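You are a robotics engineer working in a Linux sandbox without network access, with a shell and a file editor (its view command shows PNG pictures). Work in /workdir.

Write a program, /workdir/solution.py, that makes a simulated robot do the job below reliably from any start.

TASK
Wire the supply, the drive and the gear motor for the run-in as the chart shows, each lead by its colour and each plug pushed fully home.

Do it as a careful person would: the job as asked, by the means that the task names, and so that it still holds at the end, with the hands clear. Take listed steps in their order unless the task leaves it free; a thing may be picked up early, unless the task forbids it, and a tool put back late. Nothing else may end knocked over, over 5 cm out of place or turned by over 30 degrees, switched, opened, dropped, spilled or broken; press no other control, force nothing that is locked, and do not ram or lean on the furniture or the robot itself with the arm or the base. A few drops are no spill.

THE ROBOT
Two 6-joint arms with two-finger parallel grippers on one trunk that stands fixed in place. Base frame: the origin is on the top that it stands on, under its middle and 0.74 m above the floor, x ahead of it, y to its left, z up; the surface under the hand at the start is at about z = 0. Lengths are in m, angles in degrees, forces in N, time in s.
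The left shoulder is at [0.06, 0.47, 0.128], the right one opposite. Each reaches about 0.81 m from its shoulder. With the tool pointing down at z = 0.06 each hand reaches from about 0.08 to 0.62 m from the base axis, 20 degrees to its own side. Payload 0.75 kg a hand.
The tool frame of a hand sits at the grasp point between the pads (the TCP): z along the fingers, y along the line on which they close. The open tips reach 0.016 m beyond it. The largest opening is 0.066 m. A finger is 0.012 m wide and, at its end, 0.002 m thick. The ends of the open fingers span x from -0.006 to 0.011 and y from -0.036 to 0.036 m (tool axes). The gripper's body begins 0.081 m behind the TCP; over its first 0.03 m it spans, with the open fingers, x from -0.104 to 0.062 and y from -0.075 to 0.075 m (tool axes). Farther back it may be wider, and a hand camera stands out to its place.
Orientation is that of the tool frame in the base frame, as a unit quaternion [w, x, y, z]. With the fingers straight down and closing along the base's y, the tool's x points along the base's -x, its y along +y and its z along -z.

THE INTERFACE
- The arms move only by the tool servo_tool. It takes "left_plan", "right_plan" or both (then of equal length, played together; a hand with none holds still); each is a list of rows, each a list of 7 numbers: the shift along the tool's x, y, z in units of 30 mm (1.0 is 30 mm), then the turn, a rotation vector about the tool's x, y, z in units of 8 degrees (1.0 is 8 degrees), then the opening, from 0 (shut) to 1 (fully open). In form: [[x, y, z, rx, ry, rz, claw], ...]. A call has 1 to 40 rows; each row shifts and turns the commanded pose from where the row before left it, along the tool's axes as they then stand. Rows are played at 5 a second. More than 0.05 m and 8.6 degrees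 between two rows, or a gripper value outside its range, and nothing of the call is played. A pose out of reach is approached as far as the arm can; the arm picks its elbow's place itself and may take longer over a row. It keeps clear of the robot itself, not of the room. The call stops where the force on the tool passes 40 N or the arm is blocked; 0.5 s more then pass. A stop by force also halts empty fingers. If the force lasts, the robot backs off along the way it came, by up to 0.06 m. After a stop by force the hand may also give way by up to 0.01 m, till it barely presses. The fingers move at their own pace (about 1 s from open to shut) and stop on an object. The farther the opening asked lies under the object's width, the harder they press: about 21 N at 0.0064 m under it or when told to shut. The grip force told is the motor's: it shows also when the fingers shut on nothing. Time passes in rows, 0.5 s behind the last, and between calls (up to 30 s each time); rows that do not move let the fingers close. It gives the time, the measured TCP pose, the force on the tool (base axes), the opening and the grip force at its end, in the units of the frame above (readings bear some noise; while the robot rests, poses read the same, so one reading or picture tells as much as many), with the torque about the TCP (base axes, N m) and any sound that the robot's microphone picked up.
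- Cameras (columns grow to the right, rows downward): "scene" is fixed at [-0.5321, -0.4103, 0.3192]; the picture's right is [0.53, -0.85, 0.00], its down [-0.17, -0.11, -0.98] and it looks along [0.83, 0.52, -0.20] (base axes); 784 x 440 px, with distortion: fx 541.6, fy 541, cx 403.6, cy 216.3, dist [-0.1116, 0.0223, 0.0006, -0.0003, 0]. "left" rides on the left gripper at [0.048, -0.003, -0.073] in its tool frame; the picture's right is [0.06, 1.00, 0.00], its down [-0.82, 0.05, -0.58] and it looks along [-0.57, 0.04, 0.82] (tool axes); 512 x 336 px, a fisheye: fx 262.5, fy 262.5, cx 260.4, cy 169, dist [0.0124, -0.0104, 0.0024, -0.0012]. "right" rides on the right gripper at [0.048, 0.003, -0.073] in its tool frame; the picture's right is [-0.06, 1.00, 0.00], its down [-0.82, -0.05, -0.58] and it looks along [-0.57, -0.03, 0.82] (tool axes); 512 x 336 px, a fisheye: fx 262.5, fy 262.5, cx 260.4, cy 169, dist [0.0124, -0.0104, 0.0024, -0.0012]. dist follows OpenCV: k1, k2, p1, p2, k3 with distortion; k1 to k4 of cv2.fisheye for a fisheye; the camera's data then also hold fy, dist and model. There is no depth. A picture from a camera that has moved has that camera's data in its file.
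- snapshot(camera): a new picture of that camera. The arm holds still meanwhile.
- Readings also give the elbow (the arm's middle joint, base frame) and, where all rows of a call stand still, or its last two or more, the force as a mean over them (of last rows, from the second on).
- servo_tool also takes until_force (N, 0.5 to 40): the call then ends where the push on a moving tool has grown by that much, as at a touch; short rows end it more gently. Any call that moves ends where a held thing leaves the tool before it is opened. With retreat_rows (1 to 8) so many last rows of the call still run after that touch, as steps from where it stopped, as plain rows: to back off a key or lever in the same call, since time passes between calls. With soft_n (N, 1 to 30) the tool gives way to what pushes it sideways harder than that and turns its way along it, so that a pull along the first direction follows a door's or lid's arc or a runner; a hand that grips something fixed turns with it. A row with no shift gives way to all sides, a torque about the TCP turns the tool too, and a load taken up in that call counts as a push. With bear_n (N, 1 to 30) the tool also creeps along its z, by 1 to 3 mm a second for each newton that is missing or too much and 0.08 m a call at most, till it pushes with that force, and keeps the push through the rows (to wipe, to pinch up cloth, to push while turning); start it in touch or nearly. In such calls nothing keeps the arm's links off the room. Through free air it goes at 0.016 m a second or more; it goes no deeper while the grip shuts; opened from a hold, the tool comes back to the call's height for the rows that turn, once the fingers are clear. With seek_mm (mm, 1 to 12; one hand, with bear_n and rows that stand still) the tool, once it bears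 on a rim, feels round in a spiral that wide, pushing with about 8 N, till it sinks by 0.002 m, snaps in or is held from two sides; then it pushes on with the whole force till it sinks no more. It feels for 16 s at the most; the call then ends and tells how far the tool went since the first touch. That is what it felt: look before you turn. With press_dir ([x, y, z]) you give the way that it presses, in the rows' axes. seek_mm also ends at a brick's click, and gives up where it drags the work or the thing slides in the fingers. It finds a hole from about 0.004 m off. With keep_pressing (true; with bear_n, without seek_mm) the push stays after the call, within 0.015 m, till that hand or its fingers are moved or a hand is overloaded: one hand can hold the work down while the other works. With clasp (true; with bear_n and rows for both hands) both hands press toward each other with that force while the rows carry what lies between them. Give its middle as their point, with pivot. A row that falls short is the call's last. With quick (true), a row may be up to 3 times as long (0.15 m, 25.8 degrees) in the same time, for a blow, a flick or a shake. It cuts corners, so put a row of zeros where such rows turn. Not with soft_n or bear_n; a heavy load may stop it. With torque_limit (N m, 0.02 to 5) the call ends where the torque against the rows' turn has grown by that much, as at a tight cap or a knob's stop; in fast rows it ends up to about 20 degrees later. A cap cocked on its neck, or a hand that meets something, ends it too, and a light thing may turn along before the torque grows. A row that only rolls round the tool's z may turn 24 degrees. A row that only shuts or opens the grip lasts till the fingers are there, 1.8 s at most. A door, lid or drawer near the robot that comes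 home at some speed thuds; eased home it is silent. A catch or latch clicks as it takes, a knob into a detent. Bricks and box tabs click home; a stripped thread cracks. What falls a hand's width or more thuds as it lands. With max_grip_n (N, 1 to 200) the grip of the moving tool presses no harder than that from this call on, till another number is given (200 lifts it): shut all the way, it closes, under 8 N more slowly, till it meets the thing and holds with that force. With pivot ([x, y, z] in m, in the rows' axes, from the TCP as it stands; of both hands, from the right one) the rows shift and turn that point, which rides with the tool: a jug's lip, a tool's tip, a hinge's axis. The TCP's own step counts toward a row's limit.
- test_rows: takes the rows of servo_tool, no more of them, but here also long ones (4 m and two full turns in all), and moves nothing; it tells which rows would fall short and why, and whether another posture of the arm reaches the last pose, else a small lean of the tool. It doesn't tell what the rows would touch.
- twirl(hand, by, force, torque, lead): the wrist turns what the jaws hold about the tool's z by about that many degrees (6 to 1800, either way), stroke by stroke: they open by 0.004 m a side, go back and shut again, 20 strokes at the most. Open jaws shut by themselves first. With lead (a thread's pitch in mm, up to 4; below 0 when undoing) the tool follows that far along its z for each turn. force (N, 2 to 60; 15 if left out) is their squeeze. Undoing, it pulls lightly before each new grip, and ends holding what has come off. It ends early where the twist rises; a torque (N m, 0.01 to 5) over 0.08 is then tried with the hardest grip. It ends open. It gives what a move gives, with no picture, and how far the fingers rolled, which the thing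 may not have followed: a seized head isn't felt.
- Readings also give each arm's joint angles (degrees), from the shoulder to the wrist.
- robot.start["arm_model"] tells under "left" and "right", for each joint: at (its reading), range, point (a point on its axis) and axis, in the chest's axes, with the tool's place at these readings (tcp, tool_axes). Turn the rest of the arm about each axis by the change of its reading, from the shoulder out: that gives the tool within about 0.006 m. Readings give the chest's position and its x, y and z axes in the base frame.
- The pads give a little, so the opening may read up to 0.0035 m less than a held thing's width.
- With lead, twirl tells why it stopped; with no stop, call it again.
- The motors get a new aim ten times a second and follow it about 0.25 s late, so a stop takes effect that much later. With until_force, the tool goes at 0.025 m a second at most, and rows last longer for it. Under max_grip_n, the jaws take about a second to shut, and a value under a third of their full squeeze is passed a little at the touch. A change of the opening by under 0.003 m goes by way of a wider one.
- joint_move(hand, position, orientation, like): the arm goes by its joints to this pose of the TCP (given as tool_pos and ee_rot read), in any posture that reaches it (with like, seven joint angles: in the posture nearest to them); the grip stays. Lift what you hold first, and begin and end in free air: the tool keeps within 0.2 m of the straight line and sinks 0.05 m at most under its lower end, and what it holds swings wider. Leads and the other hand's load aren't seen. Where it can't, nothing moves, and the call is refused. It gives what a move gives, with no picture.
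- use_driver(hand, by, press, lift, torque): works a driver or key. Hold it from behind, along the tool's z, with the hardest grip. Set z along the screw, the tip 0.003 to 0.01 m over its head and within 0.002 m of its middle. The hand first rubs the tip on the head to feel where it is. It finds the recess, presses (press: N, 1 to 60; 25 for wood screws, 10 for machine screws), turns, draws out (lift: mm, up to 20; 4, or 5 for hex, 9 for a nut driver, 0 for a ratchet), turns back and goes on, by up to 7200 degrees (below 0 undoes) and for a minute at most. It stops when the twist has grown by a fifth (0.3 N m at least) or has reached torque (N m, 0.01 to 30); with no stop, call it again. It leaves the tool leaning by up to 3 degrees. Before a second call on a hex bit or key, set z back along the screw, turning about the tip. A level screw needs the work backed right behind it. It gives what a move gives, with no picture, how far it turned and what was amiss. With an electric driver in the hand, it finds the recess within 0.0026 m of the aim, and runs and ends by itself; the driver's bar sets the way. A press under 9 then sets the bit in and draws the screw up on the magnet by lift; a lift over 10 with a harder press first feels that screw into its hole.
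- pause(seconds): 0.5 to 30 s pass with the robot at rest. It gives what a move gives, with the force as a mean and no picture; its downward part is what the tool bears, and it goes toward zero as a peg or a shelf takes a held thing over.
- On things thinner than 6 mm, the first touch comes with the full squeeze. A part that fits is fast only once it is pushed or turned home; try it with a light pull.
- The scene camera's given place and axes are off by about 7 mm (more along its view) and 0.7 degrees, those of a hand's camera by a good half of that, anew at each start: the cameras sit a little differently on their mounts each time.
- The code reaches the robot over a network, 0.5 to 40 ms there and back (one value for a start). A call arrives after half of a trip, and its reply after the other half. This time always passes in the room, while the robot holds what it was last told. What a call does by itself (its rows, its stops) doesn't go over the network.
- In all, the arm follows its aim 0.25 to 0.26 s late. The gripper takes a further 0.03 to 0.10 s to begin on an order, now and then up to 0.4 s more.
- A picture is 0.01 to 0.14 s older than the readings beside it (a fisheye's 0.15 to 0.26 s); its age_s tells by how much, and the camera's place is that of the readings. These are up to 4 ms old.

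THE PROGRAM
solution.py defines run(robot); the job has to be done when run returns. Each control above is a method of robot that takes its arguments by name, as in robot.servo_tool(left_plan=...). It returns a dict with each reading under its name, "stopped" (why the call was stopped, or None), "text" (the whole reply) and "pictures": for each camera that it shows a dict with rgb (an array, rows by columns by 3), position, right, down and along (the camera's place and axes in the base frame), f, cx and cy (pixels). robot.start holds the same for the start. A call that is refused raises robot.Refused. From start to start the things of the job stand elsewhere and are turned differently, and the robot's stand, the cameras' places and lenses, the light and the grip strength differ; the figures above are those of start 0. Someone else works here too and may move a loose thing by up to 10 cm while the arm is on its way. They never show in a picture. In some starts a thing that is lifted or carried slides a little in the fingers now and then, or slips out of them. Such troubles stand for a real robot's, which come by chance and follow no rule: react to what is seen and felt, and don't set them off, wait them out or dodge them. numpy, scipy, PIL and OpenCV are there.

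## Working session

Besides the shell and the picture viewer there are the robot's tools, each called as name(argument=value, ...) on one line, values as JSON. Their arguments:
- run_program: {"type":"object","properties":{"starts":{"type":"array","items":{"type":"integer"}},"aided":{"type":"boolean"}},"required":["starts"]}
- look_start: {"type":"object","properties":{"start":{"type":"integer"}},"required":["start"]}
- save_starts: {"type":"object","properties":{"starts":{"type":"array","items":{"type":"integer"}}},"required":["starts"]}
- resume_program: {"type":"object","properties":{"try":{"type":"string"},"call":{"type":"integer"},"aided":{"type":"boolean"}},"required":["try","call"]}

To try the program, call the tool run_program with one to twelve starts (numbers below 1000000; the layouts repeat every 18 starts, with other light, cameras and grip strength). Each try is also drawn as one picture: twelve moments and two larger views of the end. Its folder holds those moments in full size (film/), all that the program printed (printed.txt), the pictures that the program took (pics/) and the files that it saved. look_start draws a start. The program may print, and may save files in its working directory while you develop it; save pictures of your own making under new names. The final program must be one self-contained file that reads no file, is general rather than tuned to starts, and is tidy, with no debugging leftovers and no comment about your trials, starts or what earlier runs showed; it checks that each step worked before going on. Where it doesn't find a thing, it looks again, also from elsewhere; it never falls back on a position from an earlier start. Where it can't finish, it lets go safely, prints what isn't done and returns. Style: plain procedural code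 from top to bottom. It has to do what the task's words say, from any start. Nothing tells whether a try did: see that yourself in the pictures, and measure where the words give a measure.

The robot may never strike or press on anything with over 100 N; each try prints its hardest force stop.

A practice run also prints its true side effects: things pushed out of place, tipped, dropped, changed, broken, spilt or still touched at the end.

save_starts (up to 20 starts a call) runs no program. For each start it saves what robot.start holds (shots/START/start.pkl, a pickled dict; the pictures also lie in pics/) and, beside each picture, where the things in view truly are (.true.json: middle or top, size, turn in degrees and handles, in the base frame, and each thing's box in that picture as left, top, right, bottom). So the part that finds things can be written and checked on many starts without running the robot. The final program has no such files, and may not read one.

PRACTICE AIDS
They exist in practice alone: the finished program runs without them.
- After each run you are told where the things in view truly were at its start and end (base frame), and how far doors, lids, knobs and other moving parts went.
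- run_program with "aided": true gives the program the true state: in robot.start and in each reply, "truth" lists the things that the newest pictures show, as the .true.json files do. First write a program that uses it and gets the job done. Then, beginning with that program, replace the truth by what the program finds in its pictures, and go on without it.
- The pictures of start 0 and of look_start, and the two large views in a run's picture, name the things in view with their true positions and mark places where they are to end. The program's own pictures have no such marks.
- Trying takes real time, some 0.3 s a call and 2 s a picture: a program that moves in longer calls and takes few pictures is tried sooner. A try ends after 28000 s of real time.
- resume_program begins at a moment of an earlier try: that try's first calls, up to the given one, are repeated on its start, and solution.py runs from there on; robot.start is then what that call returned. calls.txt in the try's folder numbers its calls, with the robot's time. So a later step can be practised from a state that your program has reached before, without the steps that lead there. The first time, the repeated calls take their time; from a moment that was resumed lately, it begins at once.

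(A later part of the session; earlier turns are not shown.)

```bash
cd /workdir; ls; ls dev src; wc -l src/*.py; ls runs | tail -5
```

```text
dev
pics
runs
shots
solution.py
src
start0
v
dev:
an6.py
an7.py
ba0.py
ba1.pkl
ba1.py
ba2.py
ba3.py
base.py
build.sh
cal_0.pkl
cal_009_start0.pkl
cal_009_start3.pkl
cal_009_start5.pkl
cal_1.pkl
cal_2.pkl
cam.py
discs0.py
e1.py
e2.py
e3.py
e4.py
e5.py
e6.py
edge.py
fake.py
hook.py
job5_0.pkl
job5_1.pkl
job5_2.pkl
joint.py
joint2.py
kin.py
layouts.pkl
layouts.py
lib.py
lin.pkl
mont.py
plan_test.py
recal_all.py
src_021
steps.py
sub.py
t_bench.py
t_cal.py
t_plug.py
t_shape.py
t_shape2.py
t_z.py
wire.py
x1.py
x2.py
x3.py
x4.py
x5.py
xlib.py

src:
a_base.py
b_bench.py
c_move.py
d_calib.py
e_plug.py
f_route.py
g_start.py
h_find.py
i_pick.py
j_insert.py
k_run.py
  218 src/a_base.py
   59 src/b_bench.py
  122 src/c_move.py
  175 src/d_calib.py
   98 src/e_plug.py
  167 src/f_route.py
   69 src/g_start.py
  229 src/h_find.py
  243 src/i_pick.py
  197 src/j_insert.py
  115 src/k_run.py
 1692 total
020_start0
021_start0
021_start1
021_start3
021_start5
```

```bash
cd /workdir; cat src/a_base.py src/b_bench.py src/c_move.py
```

```text
"""Wire the supply, the drive and the gear motor with the four coloured leads.

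Lengths are in metres and angles in degrees.  The bench frame has its origin on the bench under the middle of the
drive's face, x into the faces, y to the left along them and z up.  A pose is a pair (position, rotation matrix).
"""
import itertools

import cv2
import numpy as np
from scipy import ndimage
from scipy.spatial.transform import Rotation

HANDS = ("left", "right")
SIDE = {"left": 1.0, "right": -1.0}
COLOURS = ("red", "black", "orange", "green")

# The three faces stand in one plane; each socket is a coloured disc at this place along it.
SOCKETS = {
    "24 V": ("red", 0.299), "12 V": ("red", 0.249), "0 V": ("black", 0.199),
    "+": ("red", 0.081), "-": ("black", 0.029), "MOTOR": ("orange", -0.027), "ENCODER": ("green", -0.083),
    "motor POWER": ("orange", -0.211), "motor ENCODER": ("green", -0.269),
}
SOCKET_HEIGHT = 0.048
DISC_RADIUS = 0.0135

# The arm: shoulder, elbow offset, link lengths and joint ranges.
SHOULDER = np.array([0.06, 0.47, 0.1283])
ELBOW = np.array([0.05956, 0.0, 0.3])
FOREARM = 0.3
HAND_LENGTH = 0.2
JOINT_LOW = np.array([-172.0, -100.0, 8.0, -120.0, 12.0, -172.5])
JOINT_HIGH = np.array([172.0, 67.0, 174.0, 120.0, 122.0, 172.5])
FULL_OPENING = 0.066
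TIP_REACH = 0.016


# ---------------------------------------------------------------- geometry

def unit(v):
    v = np.asarray(v, float)
    return v / (np.linalg.norm(v, axis=-1, keepdims=True) + 1e-12)


def wrap(angle):
    return (angle + 180.0) % 360.0 - 180.0


def ramp(value, zero, one):
    return np.clip((value - zero) / (one - zero), 0.0, 1.0)


def rot_x(angle):
    c, s = np.cos(np.radians(angle)), np.sin(np.radians(angle))
    return np.array([[1, 0, 0], [0, c, -s], [0, s, c]])


def rot_y(angle):
    c, s = np.cos(np.radians(angle)), np.sin(np.radians(angle))
    return np.array([[c, 0, s], [0, 1, 0], [-s, 0, c]])


def rot_z(angle):
    c, s = np.cos(np.radians(angle)), np.sin(np.radians(angle))
    return np.array([[c, -s, 0], [s, c, 0], [0, 0, 1]])


def turn(vector):
    return cv2.Rodrigues(np.radians(np.asarray(vector, float)))[0]


def turn_of(matrix):
    return Rotation.from_matrix(matrix).as_rotvec(degrees=True)


def rolled(pose, angle):
    return pose[0], pose[1] @ rot_x(angle)


def compose(outer, inner):
    return outer[0] + outer[1] @ inner[0], outer[1] @ inner[1]


def moved(pose, shift):
    return pose[0] + shift, pose[1]


def invert(pose):
    return -pose[1].T @ pose[0], pose[1].T


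def apply(pose, points):
    return np.asarray(points, float) @ pose[1].T + pose[0]


def tool_axes(heading, pitch=0.0, roll=0.0):
    """Fingers down with the camera looking toward the heading; pitch leans the fingertips that way."""
    return rot_z(heading) @ rot_y(-pitch) @ rot_x(roll) @ rot_y(180)


def tool_angles(axes):
    heading, pitch, roll = Rotation.from_matrix(axes @ rot_y(180)).as_euler("ZYX", degrees=True)
    return np.array([heading, -pitch, roll])


def least_squares(residual, start, centre, spread, rounds=4):
    """Robust Gauss-Newton fit of residuals (in standard deviations) with a normal prior on the parameters."""
    x = np.array(start, float)
    for done in range(rounds):
        error = residual(x)
        slope = np.array([(residual(x + step) - error) / 1e-3 for step in np.diag(spread) * 1e-3]).T
        scale = max(2.0, 2.0 * np.median(abs(error))) if len(error) else 1.0
        weighted = slope / (1.0 + (error / scale) ** 2)[:, None] if done else slope
        x -= spread * np.linalg.solve(weighted.T @ slope + np.eye(len(x)), weighted.T @ error + (x - centre) / spread)
    return x


# ---------------------------------------------------------------- kinematics

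def shoulder(hand):
    return SHOULDER * [1, SIDE[hand], 1]


def arm_chain(hand, q):
    """Elbow, wrist and tool pose at these joint angles."""
    upper = rot_z(-SIDE[hand] * q[0]) @ rot_y(q[1])
    fore = upper @ rot_y(q[2] - 90)
    axes = fore @ rot_x(-SIDE[hand] * q[3]) @ rot_y(q[4]) @ rot_x(-SIDE[hand] * q[5]) @ rot_y(90)
    elbow = shoulder(hand) + upper @ ELBOW
    wrist = elbow + FOREARM * fore[:, 0]
    return elbow, wrist, (wrist + HAND_LENGTH * axes[:, 2], axes)


def forward(hand, q):
    return arm_chain(hand, q)[2]


def inverse(hand, pose):
    """Joint angles (elbow up) for a tool pose, or None beyond the arm's length."""
    to_wrist = pose[0] - HAND_LENGTH * pose[1][:, 2] - shoulder(hand)
    out, span, upper = np.hypot(*to_wrist[:2]), np.linalg.norm(to_wrist), np.linalg.norm(ELBOW)
    if not 0.05 < span < upper + FOREARM - 1e-4:
        return None
    swing = np.degrees(np.arctan2(to_wrist[1], to_wrist[0]))
    rise = np.arctan2(to_wrist[2], out) + np.arccos((upper ** 2 + span ** 2 - FOREARM ** 2) / (2 * upper * span))
    lean = 90 - np.degrees(rise + np.arctan2(ELBOW[0], ELBOW[2]))
    droop = np.degrees(np.arctan2(upper * np.sin(rise) - to_wrist[2], out - upper * np.cos(rise)))
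    m = (rot_z(swing) @ rot_y(droop)).T @ pose[1] @ rot_y(-90)
    twist, bend, roll = np.degrees([np.arctan2(m[1, 0], -m[2, 0]), np.arccos(np.clip(m[0, 0], -1, 1)),
                                    np.arctan2(m[0, 1], m[0, 2])])
    return np.array([-SIDE[hand] * swing, lean, droop - lean + 90, -SIDE[hand] * twist, bend, -SIDE[hand] * roll])


def jacobian(hand, q):
    """Shift (m) and turn (degrees) of the tool for a degree of each joint."""
    p, axes = forward(hand, q)
    poses = [forward(hand, q + step) for step in np.eye(6) * 1e-3]
    return np.array([np.r_[a - p, turn_of(b @ axes.T)] for a, b in poses]).T / 1e-3


# ---------------------------------------------------------------- pictures

def given_camera(picture):
    u, _, vt = np.linalg.svd(np.array([picture["right"], picture["down"], picture["along"]]).T)
    return np.array(picture["position"], float), u @ vt


def lens(picture, slope):
    """Distance from the picture's middle, in focal lengths, of a ray this many radians off the axis."""
    k = picture["dist"]
    if picture["model"] == "fisheye":
        return slope * np.polyval([k[3], k[2], k[1], k[0], 1.0], slope ** 2)
    r = np.tan(np.minimum(slope, 1.0))
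    return r * np.polyval([k[4], k[1], k[0], 1.0], r ** 2)


def project(picture, points):
    """Pixels of points given in the camera's frame."""
    across = np.hypot(points[..., 0], points[..., 1]) + 1e-12
    scale = lens(picture, np.arctan2(across, points[..., 2])) / across
    return points[..., :2] * scale[..., None] * [picture["f"], picture["fy"]] + [picture["cx"], picture["cy"]]


def rays(picture, pixels):
    flat = (np.asarray(pixels, float) - [picture["cx"], picture["cy"]]) / [picture["f"], picture["fy"]]
    slopes = np.linspace(0, 1.5 if picture["model"] == "fisheye" else 1.0, 600)
    slope = np.interp(np.linalg.norm(flat, axis=-1), lens(picture, slopes), slopes)[..., None]
    return np.concatenate([unit(flat) * np.sin(slope), np.cos(slope)], axis=-1)


def on_level(picture, camera, pixels, height):
    ray = rays(picture, pixels) @ camera[1].T
    return camera[0] + ray * ((height - camera[0][2]) / np.minimum(ray[..., 2:], -1e-3))


def sample(image, pixels):
    if image.ndim == 3:
        return np.stack([sample(image[..., k], pixels) for k in range(image.shape[2])], axis=-1)
    return ndimage.map_coordinates(image, [pixels[..., 1], pixels[..., 0]], output=float, order=1, mode="nearest")


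def inside(picture, pixels, margin):
    rows, columns = picture["rgb"].shape[:2]
    return np.all((pixels >= margin) & (pixels <= [columns - 1 - margin, rows - 1 - margin]), axis=-1)


def likeness(rgb, colour):
    """How much (0 to 1) each colour value looks like the named colour."""
    r, g, b = np.moveaxis(np.asarray(rgb, np.float32), -1, 0)
    hue = (g - b) / (np.maximum(r - np.minimum(g, b), 0) + 5)
    if colour == "red":
        return ramp((r - np.maximum(g, b)) / (r + 10), 0.2, 0.42) * ramp(hue, 0.24, 0.14)
    if colour == "orange":
        return ramp((r - b) / (r + 10), 0.3, 0.5) * ramp(hue, 0.15, 0.25) * ramp(hue, 0.62, 0.52)
    if colour == "green":
        return ramp((g - r) / (g + 10), 0.22, 0.38) * ramp((g - b) / (g + 10), 0.04, 0.18)
    if colour == "blue":
        return ramp((b - r) / (b + 10), 0.17, 0.3) * ramp((b - g) / (b + 10), 0.0, 0.1)
    return ramp(np.maximum(np.maximum(r, g), b), 70, 40)


# ---------------------------------------------------------------- finding the sockets

def socket_place(name):
    return np.array([0.0, SOCKETS[name][1], SOCKET_HEIGHT])


def bench_pose(place):
    return np.array([place[0], place[1], 0.0]), rot_z(place[2])


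def blobs(picture, colour):
    """Middles of the small compact patches of a colour."""
    mask = ndimage.binary_fill_holes(likeness(picture["rgb"], colour) > 0.4).astype(np.uint8)
    _, _, stats, middles = cv2.connectedComponentsWithStats(mask)
    size, longest = stats[:, cv2.CC_STAT_AREA], stats[:, 2:4].max(axis=1)
    return middles[(size >= 6) & (longest < 60) & (size > 0.15 * longest ** 2)]


def find_bench(picture):
    """Rough (x, y, turn) of the row of sockets from one picture, or None."""
    camera = given_camera(picture)
    names = [name for name in SOCKETS if SOCKETS[name][0] != "black"]
    places = np.array([socket_place(name) for name in names])
    pixels = {colour: blobs(picture, colour) for colour in ("red", "orange", "green")}
    seen = []
    for k, name in enumerate(names):
        for pixel in pixels[SOCKETS[name][0]]:
            spot = on_level(picture, camera, pixel, SOCKET_HEIGHT)
            if np.hypot(*spot[:2]) < 0.9:
                seen.append((k, pixel, spot))
    best = (3.0, None)
    for (i, _, a), (j, _, b) in itertools.combinations(seen, 2):
        apart = places[i, 1] - places[j, 1]
        if apart < 0.1 or abs(np.linalg.norm(a - b) / apart - 1) > 0.15:
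            continue
        along = (a - b) / apart
        expected = project(picture, apply(invert(camera), a + np.outer(places[:, 1] - places[i, 1], along)))
        matches = {}
        for k, pixel, _ in seen:
            miss = np.linalg.norm(pixel - expected[k]) / picture["f"] * np.linalg.norm(a - camera[0])
            if miss < matches.get(k, (0.009,))[0]:
                matches[k] = (miss, pixel)
        score = sum(1 - 0.5 * miss / 0.009 for miss, _ in matches.values())
        place = np.r_[(a - places[i, 1] * along)[:2], np.degrees(np.arctan2(-along[0], along[1]))]
        if score > best[0] and apply(invert(bench_pose(place)), camera[0])[0] < -0.03:
            best = (score, place, matches)
    if best[1] is None:
        return None
    _, place, matches = best

    def residual(x):
        view = camera[0] + x[3:6], turn(x[6:]) @ camera[1]
        expected = project(picture, apply(compose(invert(view), bench_pose(x)), places[list(matches)]))
        return (expected - [pixel for _, pixel in matches.values()]).ravel()

    start = np.r_[place, np.zeros(6)]
    return least_squares(residual, start, start, np.r_[0.1, 0.1, 10, [0.005] * 3, [0.7] * 3])[:3]


# ---------------------------------------------------------------- moving the arms

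def take_reading(job, reply):
    """Keep the joint angles (sharpened by the finer reading of the tool's place) and the grip of both arms."""
    for hand in HANDS:
        q = np.delete(np.array(reply[hand + "_joint angles"], float), 2)
        slope = jacobian(hand, q)[:3]
        miss = reply[hand + "_tool_pos"] - forward(hand, q)[0]
        job[hand]["q"] = q + slope.T @ np.linalg.solve(slope @ slope.T + 0.003 ** 2 * np.eye(3), miss)
        job[hand]["opening"] = reply[hand + "_opening"]
        job[hand]["force"] = np.array(reply.get(hand + "_mean force", reply[hand + "_wrist_force"]), float)


def footing(hand, bench, errors):
    """The pose that takes places worked out from an arm's joints into the bench frame."""
    tilt = turn([errors[15], errors[16], 0.0])
    return compose(invert(bench_pose(bench)), (shoulder(hand) - tilt @ shoulder(hand) + errors[12:15], tilt))


def tool(job, hand, q=None):
    """The true pose of the tool in the bench frame."""
    arm = job[hand]
    return compose(arm["footing"], forward(hand, (arm["q"] if q is None else q) + arm["errors"][:6]))


def joints_for(job, hand, pose):
    """The joint readings at which the tool truly has this pose, or None where the arm cannot."""
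    q = inverse(hand, compose(invert(job[hand]["footing"]), pose))
    if q is None:
        return None
    q = q - job[hand]["errors"][:6]
    return q if np.all(q > JOINT_LOW) and np.all(q < JOINT_HIGH) else None


def friction_band(hand, q):
    """How far each joint's command leads it at rest under its load, and how much more it takes to move it."""
    out = np.hypot(*(arm_chain(hand, q)[1] - shoulder(hand))[:2])
    return np.array([0.0, 0.25 - 3.2 * out, -0.45, -0.1, 0.0, 0.0]), np.array([0.11, 0.3 + 1.7 * out, 0.32, 0.04, 0.04, 0.04])


def send(job, hand, aims, opening=None, rest=1):
    """Play commanded joint angles as rows and wait; True if the arm was not stopped."""
    arm = job[hand]
    arm["claw"] = arm["claw"] if opening is None else float(np.clip(opening / FULL_OPENING, 0, 1))
    rows, last = [], forward(hand, arm["aim"])
    for aim in aims:
        goal = forward(hand, aim)
        spin = turn_of(last[1].T @ goal[1])
        parts = int(max(np.linalg.norm(goal[0] - last[0]) / 0.045, np.linalg.norm(spin) / 8.2)) + 1
        for part in range(parts):
            axes = last[1] @ turn(spin * part / parts)
            rows.append([*(axes.T @ (goal[0] - last[0]) / parts / 0.03), *(spin / parts / 8), arm["claw"]])
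        last, arm["aim"] = goal, aim
    rows += [[0.0] * 6 + [arm["claw"]]] * rest
    for first in range(0, len(rows), 40):
        reply = job["robot"].servo_tool(**{hand + "_plan": np.array(rows[first:first + 40]).tolist()})
        take_reading(job, reply)
        job["heard"] += " " + str(reply.get("heard", ""))
        if reply["stopped"] or any("out of reach" in key for key in reply):
            arm["aim"] = arm["q"].copy()
            arm["unsure"] = not (reply["stopped"] and "now the measured one" in reply["stopped"])
            return False
    return True


def follow(job, hand, path, opening=None, rest=1, learn=0.7):
    """Lead the joints through these angles, each command ahead by the joint's friction, and learn that friction.

    The motors' aims follow a command only once it is some way off, so the wrist rolls a little before the last one.
    """
    arm = job[hand]
    aims, last, way = [], arm["q"], np.zeros(6, int)
    for q in path:
        way = np.where(abs(q - last) > 0.02, np.sign(q - last), way).astype(int)
        sag, friction = friction_band(hand, q)
        aims.append(q + sag + way * friction + arm["lag"][0] + way * arm["lag"][1])
        last = q
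    free = send(job, hand, aims[:-1] + [aims[-1] + [0, 0, 0, 0, 0, ROLL_BACK], aims[-1]], opening, rest)
    if free:
        miss = learn * np.clip(last - arm["q"], -0.6, 0.6)
        arm["lag"] += [miss * np.r_[0.7 * abs(way[:3]), 1, 1, 0.5], miss * np.r_[0.3 * way[:3], 0, 0, 0]]
        arm["lag"] = np.clip(arm["lag"], [[-1.2], [-0.08]], [[1.2], [0.3]])
    return free


def wound_heading(job, hand, q):
    """The tool's heading, counted on beyond half a turn as the wrist rolls."""
    rough = SIDE[hand] * (q[5] - q[0]) - job["bench"][2]
    return rough + wrap(tool_angles(tool(job, hand, q)[1])[0] - rough)


def straight_path(job, hand, start, goal, step=0.02):
    """Joint angles along the straight line between two sets of joint angles, or None where it leaves the reach."""
    ends = []
    for q in (start, goal):
        place, axes = tool(job, hand, q)
        ends.append(np.r_[place, wound_heading(job, hand, q), tool_angles(axes)[1:]])
    change = ends[1] - ends[0]
    count = int(max(np.linalg.norm(change[:3]) / step, np.linalg.norm(change[3:]) / 7.0)) + 1
    path = []
    for k in range(1, count):
        between = ends[0] + change * k / count
        path.append(joints_for(job, hand, (between[:3], tool_axes(*between[3:]))))
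    return None if any(q is None for q in path) else path + [goal]


def nudge_for(job, hand, pose, point):
    """The joint step that brings a point of the tool to its place in this pose; the angles count for less."""
    arm = job[hand]
    now = tool(job, hand)
    to_bench = arm["footing"][1]
    slope = jacobian(hand, arm["q"] + arm["errors"][:6])
    spin = to_bench @ slope[3:]
    shift = to_bench @ slope[:3] + np.cross(np.radians(spin.T), now[1] @ point).T
    miss = np.r_[(apply(pose, point) - apply(now, point)) / 0.0003, turn_of(pose[1] @ now[1].T) / 0.6]
    slope = np.vstack([shift / 0.0003, spin / 0.6])
    return np.linalg.solve(slope.T @ slope + 0.05 * np.eye(6), slope.T @ miss)


ROLL_BACK = 1.6
```

```bash
cd /workdir; cat src/d_calib.py src/e_plug.py
```

```text
# ---------------------------------------------------------------- calibration on the sockets

def camera_in_tool(arm, errors=None):
    errors = arm["errors"] if errors is None else errors
    return arm["mount"][0] + errors[6:9], arm["mount"][1] @ turn(errors[9:12])


def camera_of(job, view, bench=None, errors=None):
    """The true pose in the bench frame of the camera that took a view."""
    arm = job[view["hand"]]
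    errors = arm["errors"] if errors is None else errors
    foot = arm["footing"] if bench is None else footing(view["hand"], bench, errors)
    return compose(foot, compose(forward(view["hand"], view["q"] + errors[:6]), camera_in_tool(arm, errors)))


def look(job, hand):
    view = dict(job["robot"].snapshot(camera=hand)["pictures"][hand])
    view.update(hand=hand, q=job[hand]["q"].copy(), opening=job[hand]["opening"])
    view["image"] = np.asarray(view["rgb"], np.float32)
    view["open"] = finger_distance(job, view)
    return view


def finger_outlines(opening, corners=None):
    """The outlines of both fingers as their camera sees them, in the tool's frame."""
    outline = FINGER_OUTLINE[:corners] + [0, opening / 2, 0]
    points = np.concatenate([np.linspace(a, b, 4, endpoint=False) + (b - a) / 8 for a, b in zip(outline, outline[1:])])
    return np.array([points, points * [1, -1, 1]])


def finger_distance(job, view):
    """For each pixel, how far it lies from the fingers and the dark corners of the picture."""
    arm = job[view["hand"]]
    rows, columns = np.indices(view["rgb"].shape[:2])
    clear = (np.hypot(columns - view["cx"], rows - view["cy"]) < 1.11 * view["f"]).astype(np.uint8)
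    for outline in project(view, apply(invert(camera_in_tool(arm)), finger_outlines(view["opening"]))):
        cv2.fillPoly(clear, [np.round(outline).astype(np.int32)], 0)
    return cv2.distanceTransform(clear, cv2.DIST_L2, 3) - (0 if arm["fingers"] else 14)


def finger_edges(job, views):
    """Points on the outline of the open fingers, from the brightest value of each pixel in these views."""
    view = dict(views[-1], image=np.max([view["image"] for view in views], axis=0))
    points = finger_outlines(view["opening"], 4)
    pixels = project(view, apply(invert(camera_in_tool(job[view["hand"]])), points))
    normals = unit(np.gradient(pixels, axis=1)[..., ::-1] * [1, -1]) * [[[1]], [[-1]]]
    edges = []
    for finger, outline, outward in zip(points, pixels, normals):
        shifts = np.stack(np.meshgrid(*[np.arange(-30, 31.0)] * 2), axis=-1).reshape(-1, 1, 2)
        bright = ramp(view["image"].max(axis=-1), 45, 80)
        step = (sample(bright, outline + shifts + 3 * outward) - sample(bright, outline + shifts - 3 * outward)).sum(axis=1)
        found, rating = find_edges(view, outline + shifts[np.argmax(step)], outward, 5,
                                   lambda inner, outer: ramp(outer.max(axis=-1) / (inner.max(axis=-1) + 1), 1.3, 1.6))
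        edges.append((finger[rating > 0.5], found[rating > 0.5], outward[rating > 0.5]))
    return [view] + [np.concatenate(pair) for pair in zip(*edges)]


def find_edges(view, pixels, normals, reach, is_edge):
    """Along each outward normal, the sub-pixel place of the nearest step from a thing to its surroundings.

    is_edge(inner, outer) rates the colours on both sides of a step from 0 to 1.  Gives the places and their ratings.
    """
    steps = np.arange(-reach - 3, reach + 3.01, 0.5)
    profile = sample(view["image"], pixels[:, None] + normals[:, None] * steps[:, None])
    inner, outer = (profile[:, 1:-11] + profile[:, :-12]) / 2, (profile[:, 11:-1] + profile[:, 12:]) / 2
    rating = is_edge(inner, outer)
    sharpness = np.linalg.norm(profile[:, 8:-4] - profile[:, 4:-8], axis=-1)
    best = np.argmax(rating * sharpness * (1 - 0.4 * abs(steps[6:-6]) / reach), axis=1)
    each = np.arange(len(pixels))
    inner, outer = inner[each, best], outer[each, best]
    window = profile[each[:, None], best[:, None] + np.arange(2, 11)]
    across = outer - inner
    weights = across + 2.0 * (across @ [0.3, 0.59, 0.11])[:, None] * [0.9, 1.77, 0.33]
    share = ((window - inner[:, None]) * weights[:, None]).sum(-1) / ((across * weights).sum(-1)[:, None] + 1e-6)
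    places = pixels + normals * (steps[6:-6][best] + 2.25 - 0.5 * np.clip(share, -0.2, 1.2).sum(axis=1))[:, None]
    return places, rating[each, best] * ramp(np.linalg.norm(across, axis=-1), 8, 20) * inside(view, places, 4)


def disc_rim(name, count=32, radius=DISC_RADIUS):
    angles = np.arange(count) * 2 * np.pi / count
    return socket_place(name) + radius * np.c_[0 * angles, np.cos(angles), np.sin(angles)]


def outline_normals(outline):
    along = np.roll(outline, -1, axis=0) - np.roll(outline, 1, axis=0)
    normals = unit(along[:, ::-1] * [1, -1])
    return normals * np.sign((normals * (outline - outline.mean(axis=0))).sum())


def face_likeness(rgb):
    top, low = rgb.max(axis=-1), rgb.min(axis=-1)
    return ramp((top - low) / (top + 10), 0.42, 0.3) * ramp(rgb[..., 1], 26, 40)


def disc_edges(view, camera, search):
    """Points of the discs' rims, their pixels and normals; search is how many pixels the camera may be off."""
    to_camera, rims = invert(camera), {}
    for name in SOCKETS:
        sight = camera[0] - socket_place(name)
        outline = project(view, apply(to_camera, disc_rim(name)))
        if -unit(sight)[0] > 0.22 and np.linalg.norm(sight) < 0.42 and inside(view, outline.mean(axis=0), 0):
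            rims[name] = outline
    scores = {}
    for name, outline in rims.items():
        middle = outline.mean(axis=0)
        shifts = np.stack(np.meshgrid(*[np.arange(-search, search + 1.0)] * 2), axis=-1)[..., None, :]
        like = likeness(view["image"], SOCKETS[name][0]) * (view["open"] > 1)
        inner = sample(like, middle + 0.72 * (outline[::2] - middle) + shifts)
        outer = sample(face_likeness(view["image"]) * (1 - like), middle + 1.3 * (outline[::2] - middle) + shifts)
        scores[name] = (inner * outer).mean(axis=-1)
    found = []
    if scores:
        together = sum(ndimage.maximum_filter(score, 1 + search // 3) ** 2 for score in scores.values())
        near = together > together.max() - 1e-6
        near = ndimage.binary_dilation(near, np.ones((3, 3)), iterations=1 + search // 5)
    for name, score in scores.items():
        score = ndimage.gaussian_filter(score, 1.0) * near
        row, column = np.unravel_index(np.argmax(score), score.shape)
        if score[row, column] < (0.5 if search > 8 else 0.2):
            continue
        colour, normals = SOCKETS[name][0], outline_normals(rims[name])
        pixels, rating = find_edges(
            view, rims[name] + [column - search, row - search], normals, 3,
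            lambda inner, outer: likeness(inner, colour) * face_likeness(outer) * ramp(outer[..., 1] / (inner.min(axis=-1) + 4), 1.4, 2))
        good = (rating > 0.5) & (sample(view["open"], pixels) > 4)
        if good.sum() >= 9:
            found.append((name, disc_rim(name)[good], pixels[good], normals[good]))
    return found


def edge_misses(view, to_camera, points, pixels, normals):
    return ((project(view, apply(to_camera, points)) - pixels) * normals).sum(axis=-1)


def disc_misses(view, camera, discs):
    points, pixels, normals = (np.concatenate([disc[k] for disc in discs]) for k in (1, 2, 3))
    return edge_misses(view, invert(camera), points, pixels, normals)


def calibrate(job):
    """Fit the bench's place, the joints' zero errors and the cameras' mounts to all views of the discs."""
    views = [view for view in job["views"] if view["discs"]]
    spread = np.r_[0.015, 0.015, 1.0, np.tile(np.r_[0.8, 0.8, 0.8, 2.0, 2.0, 3.0, [0.004] * 3, [0.3] * 3, [0.002] * 3, 0.25, 0.25, 0.3], 2)]
    whiteners = []

    def misses(x, view, wobble=0.0):
        errors = x[3:].reshape(2, -1)[HANDS.index(view["hand"])]
        return disc_misses(view, camera_of(job, dict(view, q=view["q"] + wobble), x[:3], errors), view["discs"]) + errors[17]

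    def residual(x):
        parts = [whitener @ misses(x, view) for whitener, view in zip(whiteners, views)]
        for hand, errors in zip(HANDS, x[3:].reshape(2, -1)):
            if job[hand]["fingers"]:
                view, *edges = job[hand]["fingers"]
                parts.append(edge_misses(view, invert(camera_in_tool(job[hand], errors)), *edges) / 0.7)
        return np.concatenate(parts + [np.zeros(0)])

    x = np.r_[job["bench"], job["left"]["errors"], job["right"]["errors"]]
    for view in views:
        slope = np.array([misses(x, view, step) - misses(x, view) for step in np.eye(6) * JOINT_WOBBLE])
        sizes, ways = np.linalg.eigh(slope.T @ slope + EDGE_NOISE ** 2 * np.eye(slope.shape[1]))
        whiteners.append((ways / np.sqrt(sizes)) @ ways.T)
    x = least_squares(residual, x, np.r_[job["rough bench"], np.zeros(36)], spread, rounds=5)
    job["bench"] = x[:3]
    for hand, errors in zip(HANDS, x[3:].reshape(2, -1)):
        job[hand].update(errors=errors, footing=footing(hand, x[:3], errors))


JOINT_WOBBLE = 0.05
EDGE_NOISE = 0.4
FINGER_OUTLINE = np.array([[-0.0197, 0.0051, -0.035], [-0.0018, 0.0, 0.0152], [0.0085, 0.0, 0.0162], [0.0186, 0.023, -0.035],
                           [0.0252, 0.0254, -0.0435], [0.0274, 0.027, -0.054], [0.0178, 0.0275, -0.059], [0.0174, 0.028, -0.085],
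                           [-0.037, 0.01, -0.085], [-0.0197, 0.0051, -0.035]])


# ---------------------------------------------------------------- measuring a plug

def plug_parts(colour):
    """Surface points of a plug's body and strain relief; x runs toward the pin from the front of the body."""
    angles = (np.arange(32) + 0.5) * 2 * np.pi / 32
    ring = np.c_[0 * angles, np.cos(angles), np.sin(angles)]
    half_width, half_height, corner, bevel = BOX_BODY if colour == "green" else ROUND_BODY
    core = np.sign(ring) * [0, half_width - corner, half_height - corner]
    stations = [(0, bevel), (0.3 * bevel, 0.3 * bevel), (bevel, 0), (BODY_LENGTH / 2, 0)]
    body = [core + ring * (corner - inset) - [x, 0, 0] for back, inset in stations for x in (back, BODY_LENGTH - back)]
    relief = [ring * 0.0045 - [BODY_LENGTH, 0, 0], ring * CABLE_RADIUS - [BODY_LENGTH + RELIEF_LENGTH, 0, 0]]
    return np.concatenate(body), np.concatenate(relief)


def plug_outline(view, colour, seen):
    """Points on the outline of a plug at this pose in the camera's frame, with their pixels and outward normals."""
    parts = plug_parts(colour)
    hulls = []
    for part in parts:
        corners = project(view, apply(seen, part)).astype(np.float32)
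        order = cv2.convexHull(corners, returnPoints=False).ravel()
        hulls.append((part[np.r_[order, order[0]]], corners[np.r_[order, order[0]]]))
    outline = []
    for (points, corners), (_, other) in zip(hulls, hulls[::-1]):
        run = np.r_[0, np.cumsum(np.linalg.norm(np.diff(corners, axis=0), axis=1))]
        marks = np.arange(0, run[-1], max(2.0, run[-1] / 80))
        points = np.stack([np.interp(marks, run, column) for column in points.T], axis=-1)
        pixels = project(view, apply(seen, points))
        free = np.array([cv2.pointPolygonTest(other, tuple(pixel.tolist()), True) < -2.5 for pixel in pixels])
        free &= points[:, 0] > 0.001 - BODY_LENGTH - RELIEF_LENGTH
        outline.append((points[free], pixels[free], outline_normals(pixels)[free]))
    return [np.concatenate(pair) for pair in zip(*outline)]


def dark_likeness(rgb):
    """Black plastic: dark, and not the blue of the bench in shadow."""
    r, g, b = np.moveaxis(np.asarray(rgb, np.float32), -1, 0)
    spread = (np.maximum(np.maximum(r, g), b) - np.minimum(np.minimum(r, g), b)) / (np.maximum(r, b) + 12)
    return ramp(g, 95, 70) * ramp(spread, 0.3, 0.18)


def lead_likeness(rgb, colour):
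    return dark_likeness(rgb) if colour == "black" else likeness(rgb, colour)


def plug_edges(view, colour, seen, reach):
    def is_edge(inner, outer):
        if colour == "black":
            return lead_likeness(inner, colour) * ramp(outer.max(axis=-1) - inner.max(axis=-1), 8, 20)
        return lead_likeness(inner, colour) * (1 - lead_likeness(outer, colour))

    points, pixels, normals = plug_outline(view, colour, seen)
    pixels, rating = find_edges(view, pixels, normals, reach, is_edge)
    visible = sample(view["open"], pixels) > 2
    good = visible & (rating > 0.4)
    return points[good], pixels[good], normals[good], max(visible.sum(), len(good) // 2, 1)


def shifted(pose, x):
    """A plug's pose, shifted along and turned about its own axes at the middle of its body."""
    middle = np.array([-BODY_LENGTH / 2, 0.0, 0.0])
    return compose(pose, (x[:3] + middle - turn(x[3:6]) @ middle, turn(x[3:6])))


def fit_plug(view, colour, camera, pose, spread, reaches=(7, 4, 3), touching=False):
    """Fit a plug's outline, starting at a pose known within the spread; also gives the share of the outline found.

    The outline may seem a little swollen, most at the sides.  A touching plug has the tip of its pin on the face.
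    """
    def misses(x):
        sideways = abs(points[:, 1]) / LYING_HEIGHT
        swell = x[6] + sideways ** 2 * (x[7] + x[8] * (1 + 2 * points[:, 0] / BODY_LENGTH))
        return edge_misses(view, compose(to_camera, shifted(pose, x)), points, pixels, normals) + swell

    def residual(x):
        gap = apply(shifted(pose, x), [PIN_LENGTH[colour], 0, 0])[0] - 0.0004
        return np.r_[misses(x) / (EDGE_NOISE * np.sqrt(max(len(points) / 25, 1))), touching * gap / 0.0004]

    x, to_camera, share = np.zeros(9), invert(camera), 0.0
    for reach in reaches:
        points, pixels, normals, count = plug_edges(view, colour, compose(to_camera, shifted(pose, x)), reach)
        if len(points) < 10:
            return pose, 0.0
        x = least_squares(residual, x, np.zeros(9), np.r_[spread, 0.25, 0.5, 0.4], rounds=3)
        share = np.sum(abs(misses(x)) < 1.2) / count
    return shifted(pose, x), share


BODY_LENGTH = 0.0297
ROUND_BODY = (0.0079, 0.0079, 0.0079, 0.0012)
BOX_BODY = (0.0078, 0.0073, 0.0015, 0.0015)
BOX_SHELL = (0.0055, 0.0035)
RELIEF_LENGTH = 0.011
PIN_LENGTH = {"red": 0.0132, "black": 0.0132, "orange": 0.0088, "green": 0.0122}
LYING_HEIGHT = 0.0075
CABLE_RADIUS = 0.0023
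```

```bash
cd /workdir; cat src/f_route.py src/g_start.py
```

```text
# ---------------------------------------------------------------- keeping clear

def hand_balls(opening):
    """Balls (middle in the tool's frame, radius) that cover the fingers, the gripper and the wrist."""
    finger = np.array([[-0.004, 0.001, 0.014, 0.002], [0.004, 0.001, 0.014, 0.002], [0.001, 0.005, 0.002, 0.007],
                       [0.0, 0.008, -0.013, 0.011], [-0.001, 0.012, -0.032, 0.016], [0.0, 0.011, -0.055, 0.02]])
    finger[:, 1] += opening / 2
    body = [[0, y, -0.1, 0.025] for y in (-0.055, -0.02, 0.02, 0.055)]
    body += [[x, 0, -0.11, 0.032] for x in (-0.08, -0.045, 0.04)] + [[0.048, 0, -0.085, 0.024]]
    return np.vstack([finger, finger * [1, -1, 1, 1], body, [[0, 0, -0.145, 0.04], [0, 0, -HAND_LENGTH, 0.04]]])


def arm_balls(job, hand, q, opening):
    """The balls of the hand with its load and, last, eight along the arm, in the bench frame."""
    elbow, wrist, pose = arm_chain(hand, q + job[hand]["errors"][:6])
    balls = np.vstack([*job[hand]["load"], hand_balls(opening)])
    links = np.vstack([np.linspace(wrist, elbow, 6)[1:], np.linspace(elbow, shoulder(hand), 5)[1:4]])
    return apply(job[hand]["footing"], np.vstack([apply(pose, balls[:, :3]), links])), np.r_[balls[:, 3], [0.033] * 8]


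def box_distance(points, boxes):
    beyond = np.maximum(boxes[:, 0] - points[..., None, :], points[..., None, :] - boxes[:, 1])
    return (np.linalg.norm(np.maximum(beyond, 0), axis=-1) + np.minimum(beyond.max(axis=-1), 0)).min(axis=-1)


def drum_distance(points, drums):
    off = np.linalg.norm(points[..., None, :2] - drums[:, :2], axis=-1) - drums[:, 2]
    above = points[..., 2:] - drums[:, 3]
    return (np.hypot(np.maximum(off, 0), np.maximum(above, 0)) + np.minimum(np.maximum(off, above), 0)).min(axis=-1)


def post_distance(points):
    """Distance of points in the base frame from the robot's post."""
    return np.minimum(drum_distance(points, POST_FOOT), np.hypot(points[..., 0] + POST_LEAN * points[..., 2], points[..., 1]) - 0.022)


def standing_boxes(job):
    plugs = [socket_place(name) + [[-0.045, -0.009, -0.009], [0, 0.009, 0.009]] for name in job["plugged"]]
    return np.array(list(BOXES) + plugs)


def clearance(job, hand, q, opening):
    """The least gap between an arm and the things around it; only the fingers may come down to the bench."""
    points, radii = arm_balls(job, hand, q, opening)
    other, in_base = HANDS[hand == "left"], apply(bench_pose(job["bench"]), points)
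    others, other_radii = arm_balls(job, other, job[other]["q"], FULL_OPENING)
    chart = np.max([(points - [0.1, 0, 0]) @ [-0.87, 0, 0.5], points[:, 2] - 0.29, abs(points[:, 1]) - 0.33], axis=0)
    return min((np.minimum(box_distance(points, standing_boxes(job)), chart) - radii).min(),
               (points[:, 2] - radii)[radii > 0.02].min() - 0.012,
               (drum_distance(in_base[:-8], ARM_FEET) - radii[:-8]).min(),
               (post_distance(in_base) - np.r_[np.maximum(radii[:-8], 0.023), [0.075] * 8]).min(),
               (np.linalg.norm(points[:, None] - others, axis=-1) - radii[:, None] - other_radii).min() - 0.02)


def feasible(job, hand, pose, opening, margin):
    """Joint angles for a pose that is in reach and clear by the margin, else None."""
    q = joints_for(job, hand, pose)
    if q is None or np.min([q - JOINT_LOW, JOINT_HIGH - q]) < min(3.0, 600 * margin):
        return None
    return q if clearance(job, hand, q, opening) >= margin else None


def ways_round(job, hand, start, goal):
    """Lists of joint angles to pass between two postures: straight, then ever higher and wider."""
    yield []
    ends = [tool(job, hand, q) for q in (start, goal)]
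    for height in (0.11, 0.17, 0.24, 0.33):
        lifted = [(np.r_[place[:2], max(place[2], height)], axes) for place, axes in ends]
        drawn = [(np.r_[np.clip(place[0], -0.13, -0.1), place[1:]], axes) for place, axes in lifted]
        for poses in (lifted[:1], lifted[1:], lifted, drawn, [lifted[0], *drawn, lifted[1]]):
            stops = [joints_for(job, hand, pose) for pose in poses]
            if all(q is not None for q in stops):
                yield stops
    for height in (0.2, 0.33):
        raised = [raised_posture(hand, q, height) for q in (start, goal)]
        yield raised
        yield [raised[0], np.r_[raised[0][:5], raised[1][5]], raised[1]]


def raised_posture(hand, q, height):
    """Fingers straight down at this height, with the same swing of the arm and roll of the wrist."""
    out = np.clip(np.hypot(*(arm_chain(hand, q)[1] - shoulder(hand))[:2]), 0.2, 0.4)
    plain = inverse(hand, (np.r_[shoulder(hand)[:2] + [out, 0], height], tool_axes(0)))
    return np.r_[q[0], plain[1:5], q[5]]


def route(job, hand, start, goal, opening, margin):
    """A clear path of joint angles from one posture to another, or None."""
    needed = min(margin, *(clearance(job, hand, q, opening) - 0.002 for q in (start, goal)))
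    lowest = min(tool(job, hand, q)[0][2] for q in (start, goal)) - 0.005
    for stops in ways_round(job, hand, start, goal):
        path = []
        for a, b in zip([start] + stops, stops + [goal]):
            leg = straight_path(job, hand, a, b)
            path += leg or list(np.linspace(a, b, int(abs(b - a).max() / 3) + 2)[1:])
        if all(clearance(job, hand, q, opening) >= needed and tool(job, hand, q)[0][2] > min(lowest, 0.1) for q in path):
            return path
    return None


def take_over(job, hand, rise=0.01):
    """Give the arm a known command just above where it stands."""
    place, axes = forward(hand, job[hand]["q"])
    aim = inverse(hand, (place + [0, 0, rise], axes))
    aim = job[hand]["q"] if aim is None else aim
    place, axes = forward(hand, aim)
    quaternion = np.roll(Rotation.from_matrix(axes).as_quat(), 1)
    try:
        take_reading(job, job["robot"].joint_move(hand=hand, position=place.tolist(), orientation=quaternion.tolist()))
    except job["robot"].Refused:
        aim = job[hand]["q"]
    job[hand].update(aim=aim.copy(), unsure=False)


def go(job, hand, goal, opening=None, margin=0.015):
    """Travel to these joint angles through free air; True if the arm got there."""
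    arm = job[hand]
    for _ in range(2):
        if arm["unsure"]:
            take_over(job, hand)
        path = route(job, hand, arm["q"], goal, max(arm["opening"], opening or 0), margin)
        if path is None:
            return False
        if follow(job, hand, path, opening, rest=2):
            return True
    return False


def slide(job, hand, pose, opening=None, rest=1, learn=0.6):
    """Move the tool straight to a pose close by; True if it got there unhindered."""
    if job[hand]["unsure"]:
        take_over(job, hand, 0.0)
    goal = joints_for(job, hand, pose)
    path = None if goal is None else straight_path(job, hand, job[hand]["q"], goal, 0.008)
    return path is not None and follow(job, hand, path, opening, rest, learn)


def park(job, hand):
    goal = raised_posture(hand, np.zeros(6), 0.32)
    return abs(job[hand]["q"] - goal).max() < 3 or go(job, hand, goal)


def work_with(job, hand):
    """Get the other arm out of this one's way."""
    park(job, HANDS[hand == "left"])
    job["working"] = hand


def nearest_posture(job, hand, place, heading, pitch, opening, margin):
    """Joint angles at or near a wished pose that are in reach and clear, or None."""
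    options = itertools.product((0, 0.03, -0.03, 0.06), (0, 0.04, -0.04, 0.08, -0.08), (0, 0.03, 0.06), (0, -15, 15, -30),
                                (0, 15, -15, 30, -30), (0, 25, -25))
    for *shift, lean, roll, swing in sorted(options, key=lambda x: np.linalg.norm(np.divide(x, [.03, .04, .03, 12, 15, 20]))):
        q = feasible(job, hand, (np.add(place, shift), tool_axes(heading + swing, pitch + lean, roll)), opening, margin)
        if q is not None:
            return q
    return None


BOXES = np.array([[[0, 0.164, 0], [0.12, 0.334, 0.11]], [[0, -0.115, 0], [0.07, 0.115, 0.1]],
                  [[0, -0.305, 0], [0.05, -0.175, 0.097]], [[0.05, -0.41, 0], [0.18, -0.26, 0.14]],
                  [[0.047, -0.362, 0], [0.12, -0.288, 0.255]]])
POST_FOOT = np.array([[0, 0, 0.053, 0.04], [-0.005, 0, 0.04, 0.085]])
ARM_FEET = np.array([[0.06, y, radius, height] for y in (0.47, -0.47) for radius, height in ((0.11, 0.022), (0.065, 0.17))])
POST_LEAN = 0.27


# ---------------------------------------------------------------- getting ready

def new_job(robot):
    job = {"robot": robot, "views": [], "plugged": [], "bench": None, "heard": "", "working": None, "failed": [],
           "chart": dict(CHART), "map": {}, "lying": {}, "expected": {}, "setbacks": dict.fromkeys(COLOURS, 0)}
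    for colour in COLOURS:
        forget(job, colour)
    for hand in HANDS:
        job[hand] = {"errors": np.zeros(18), "lag": np.zeros((2, 6)), "claw": 1.0, "fingers": None, "unsure": True, "load": []}
    take_reading(job, robot.start)
    for hand in HANDS:
        job[hand]["mount"] = compose(invert(forward(hand, job[hand]["q"])), given_camera(robot.start["pictures"][hand]))
    return job


def assume_bench(job, place):
    job["bench"] = job["rough bench"] = place
    for hand in HANDS:
        job[hand]["footing"] = footing(hand, place, job[hand]["errors"])


def own_side(job, hand):
    """1 where the arm stands at the left end of the row of sockets, -1 at the right end."""
    return np.sign(apply(invert(bench_pose(job["bench"])), shoulder(hand))[1])


def learn_arm(job, hand):
    """Look at the sockets from several sides, to learn how the arm and its camera truly stand."""
    side, views = own_side(job, hand), []
    for x, y, z, heading, pitch in CALIBRATION_POSES:
        known = sum(len(view["discs"]) for view in views) >= 6
        margin = 0.02 if known else 0.045
        goal = nearest_posture(job, hand, (x, side * y, z), side * heading, pitch, FULL_OPENING, margin)
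        if goal is None or not go(job, hand, goal, FULL_OPENING, margin):
            continue
        view = look(job, hand)
        view.update(discs=disc_edges(view, camera_of(job, view), 16 if known else 45), survey=z > 0.12)
        views.append(view)
        job["views"].append(view)
        if len(views) > 2:
            job[hand]["fingers"] = finger_edges(job, views)
        calibrate(job)
    for view in views:
        view["open"] = finger_distance(job, view)
        view["discs"] = disc_edges(view, camera_of(job, view), 6)
    calibrate(job)
    return sum(len(view["discs"]) for view in views) >= 8


def get_ready(job):
    """Find the sockets, learn both arms on them and find the leads; False if the sockets are not found."""
    place = find_bench(job["robot"].start["pictures"]["scene"])
    if place is None:
        return False
    assume_bench(job, place)
    for hand in HANDS:
        work_with(job, hand)
        learn_arm(job, hand)
    for view in job["views"]:
        if view["survey"]:
            notice(job, view)
    return True


CHART = {"red": ("24 V", "+"), "black": ("0 V", "-"), "orange": ("MOTOR", "motor POWER"), "green": ("ENCODER", "motor ENCODER")}
CALIBRATION_POSES = ((-0.1, 0.17, 0.19, 0, 0), (-0.1, 0.03, 0.15, 0, 8), (-0.09, 0.12, 0.1, -50, 5), (-0.06, 0.04, 0.075, 0, 15),
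                     (-0.1, 0.12, 0.1, 50, 5), (-0.075, 0.24, 0.08, 0, 22), (-0.14, 0.25, 0.2, 0, -15), (-0.12, 0.08, 0.2, 0, -20))
```

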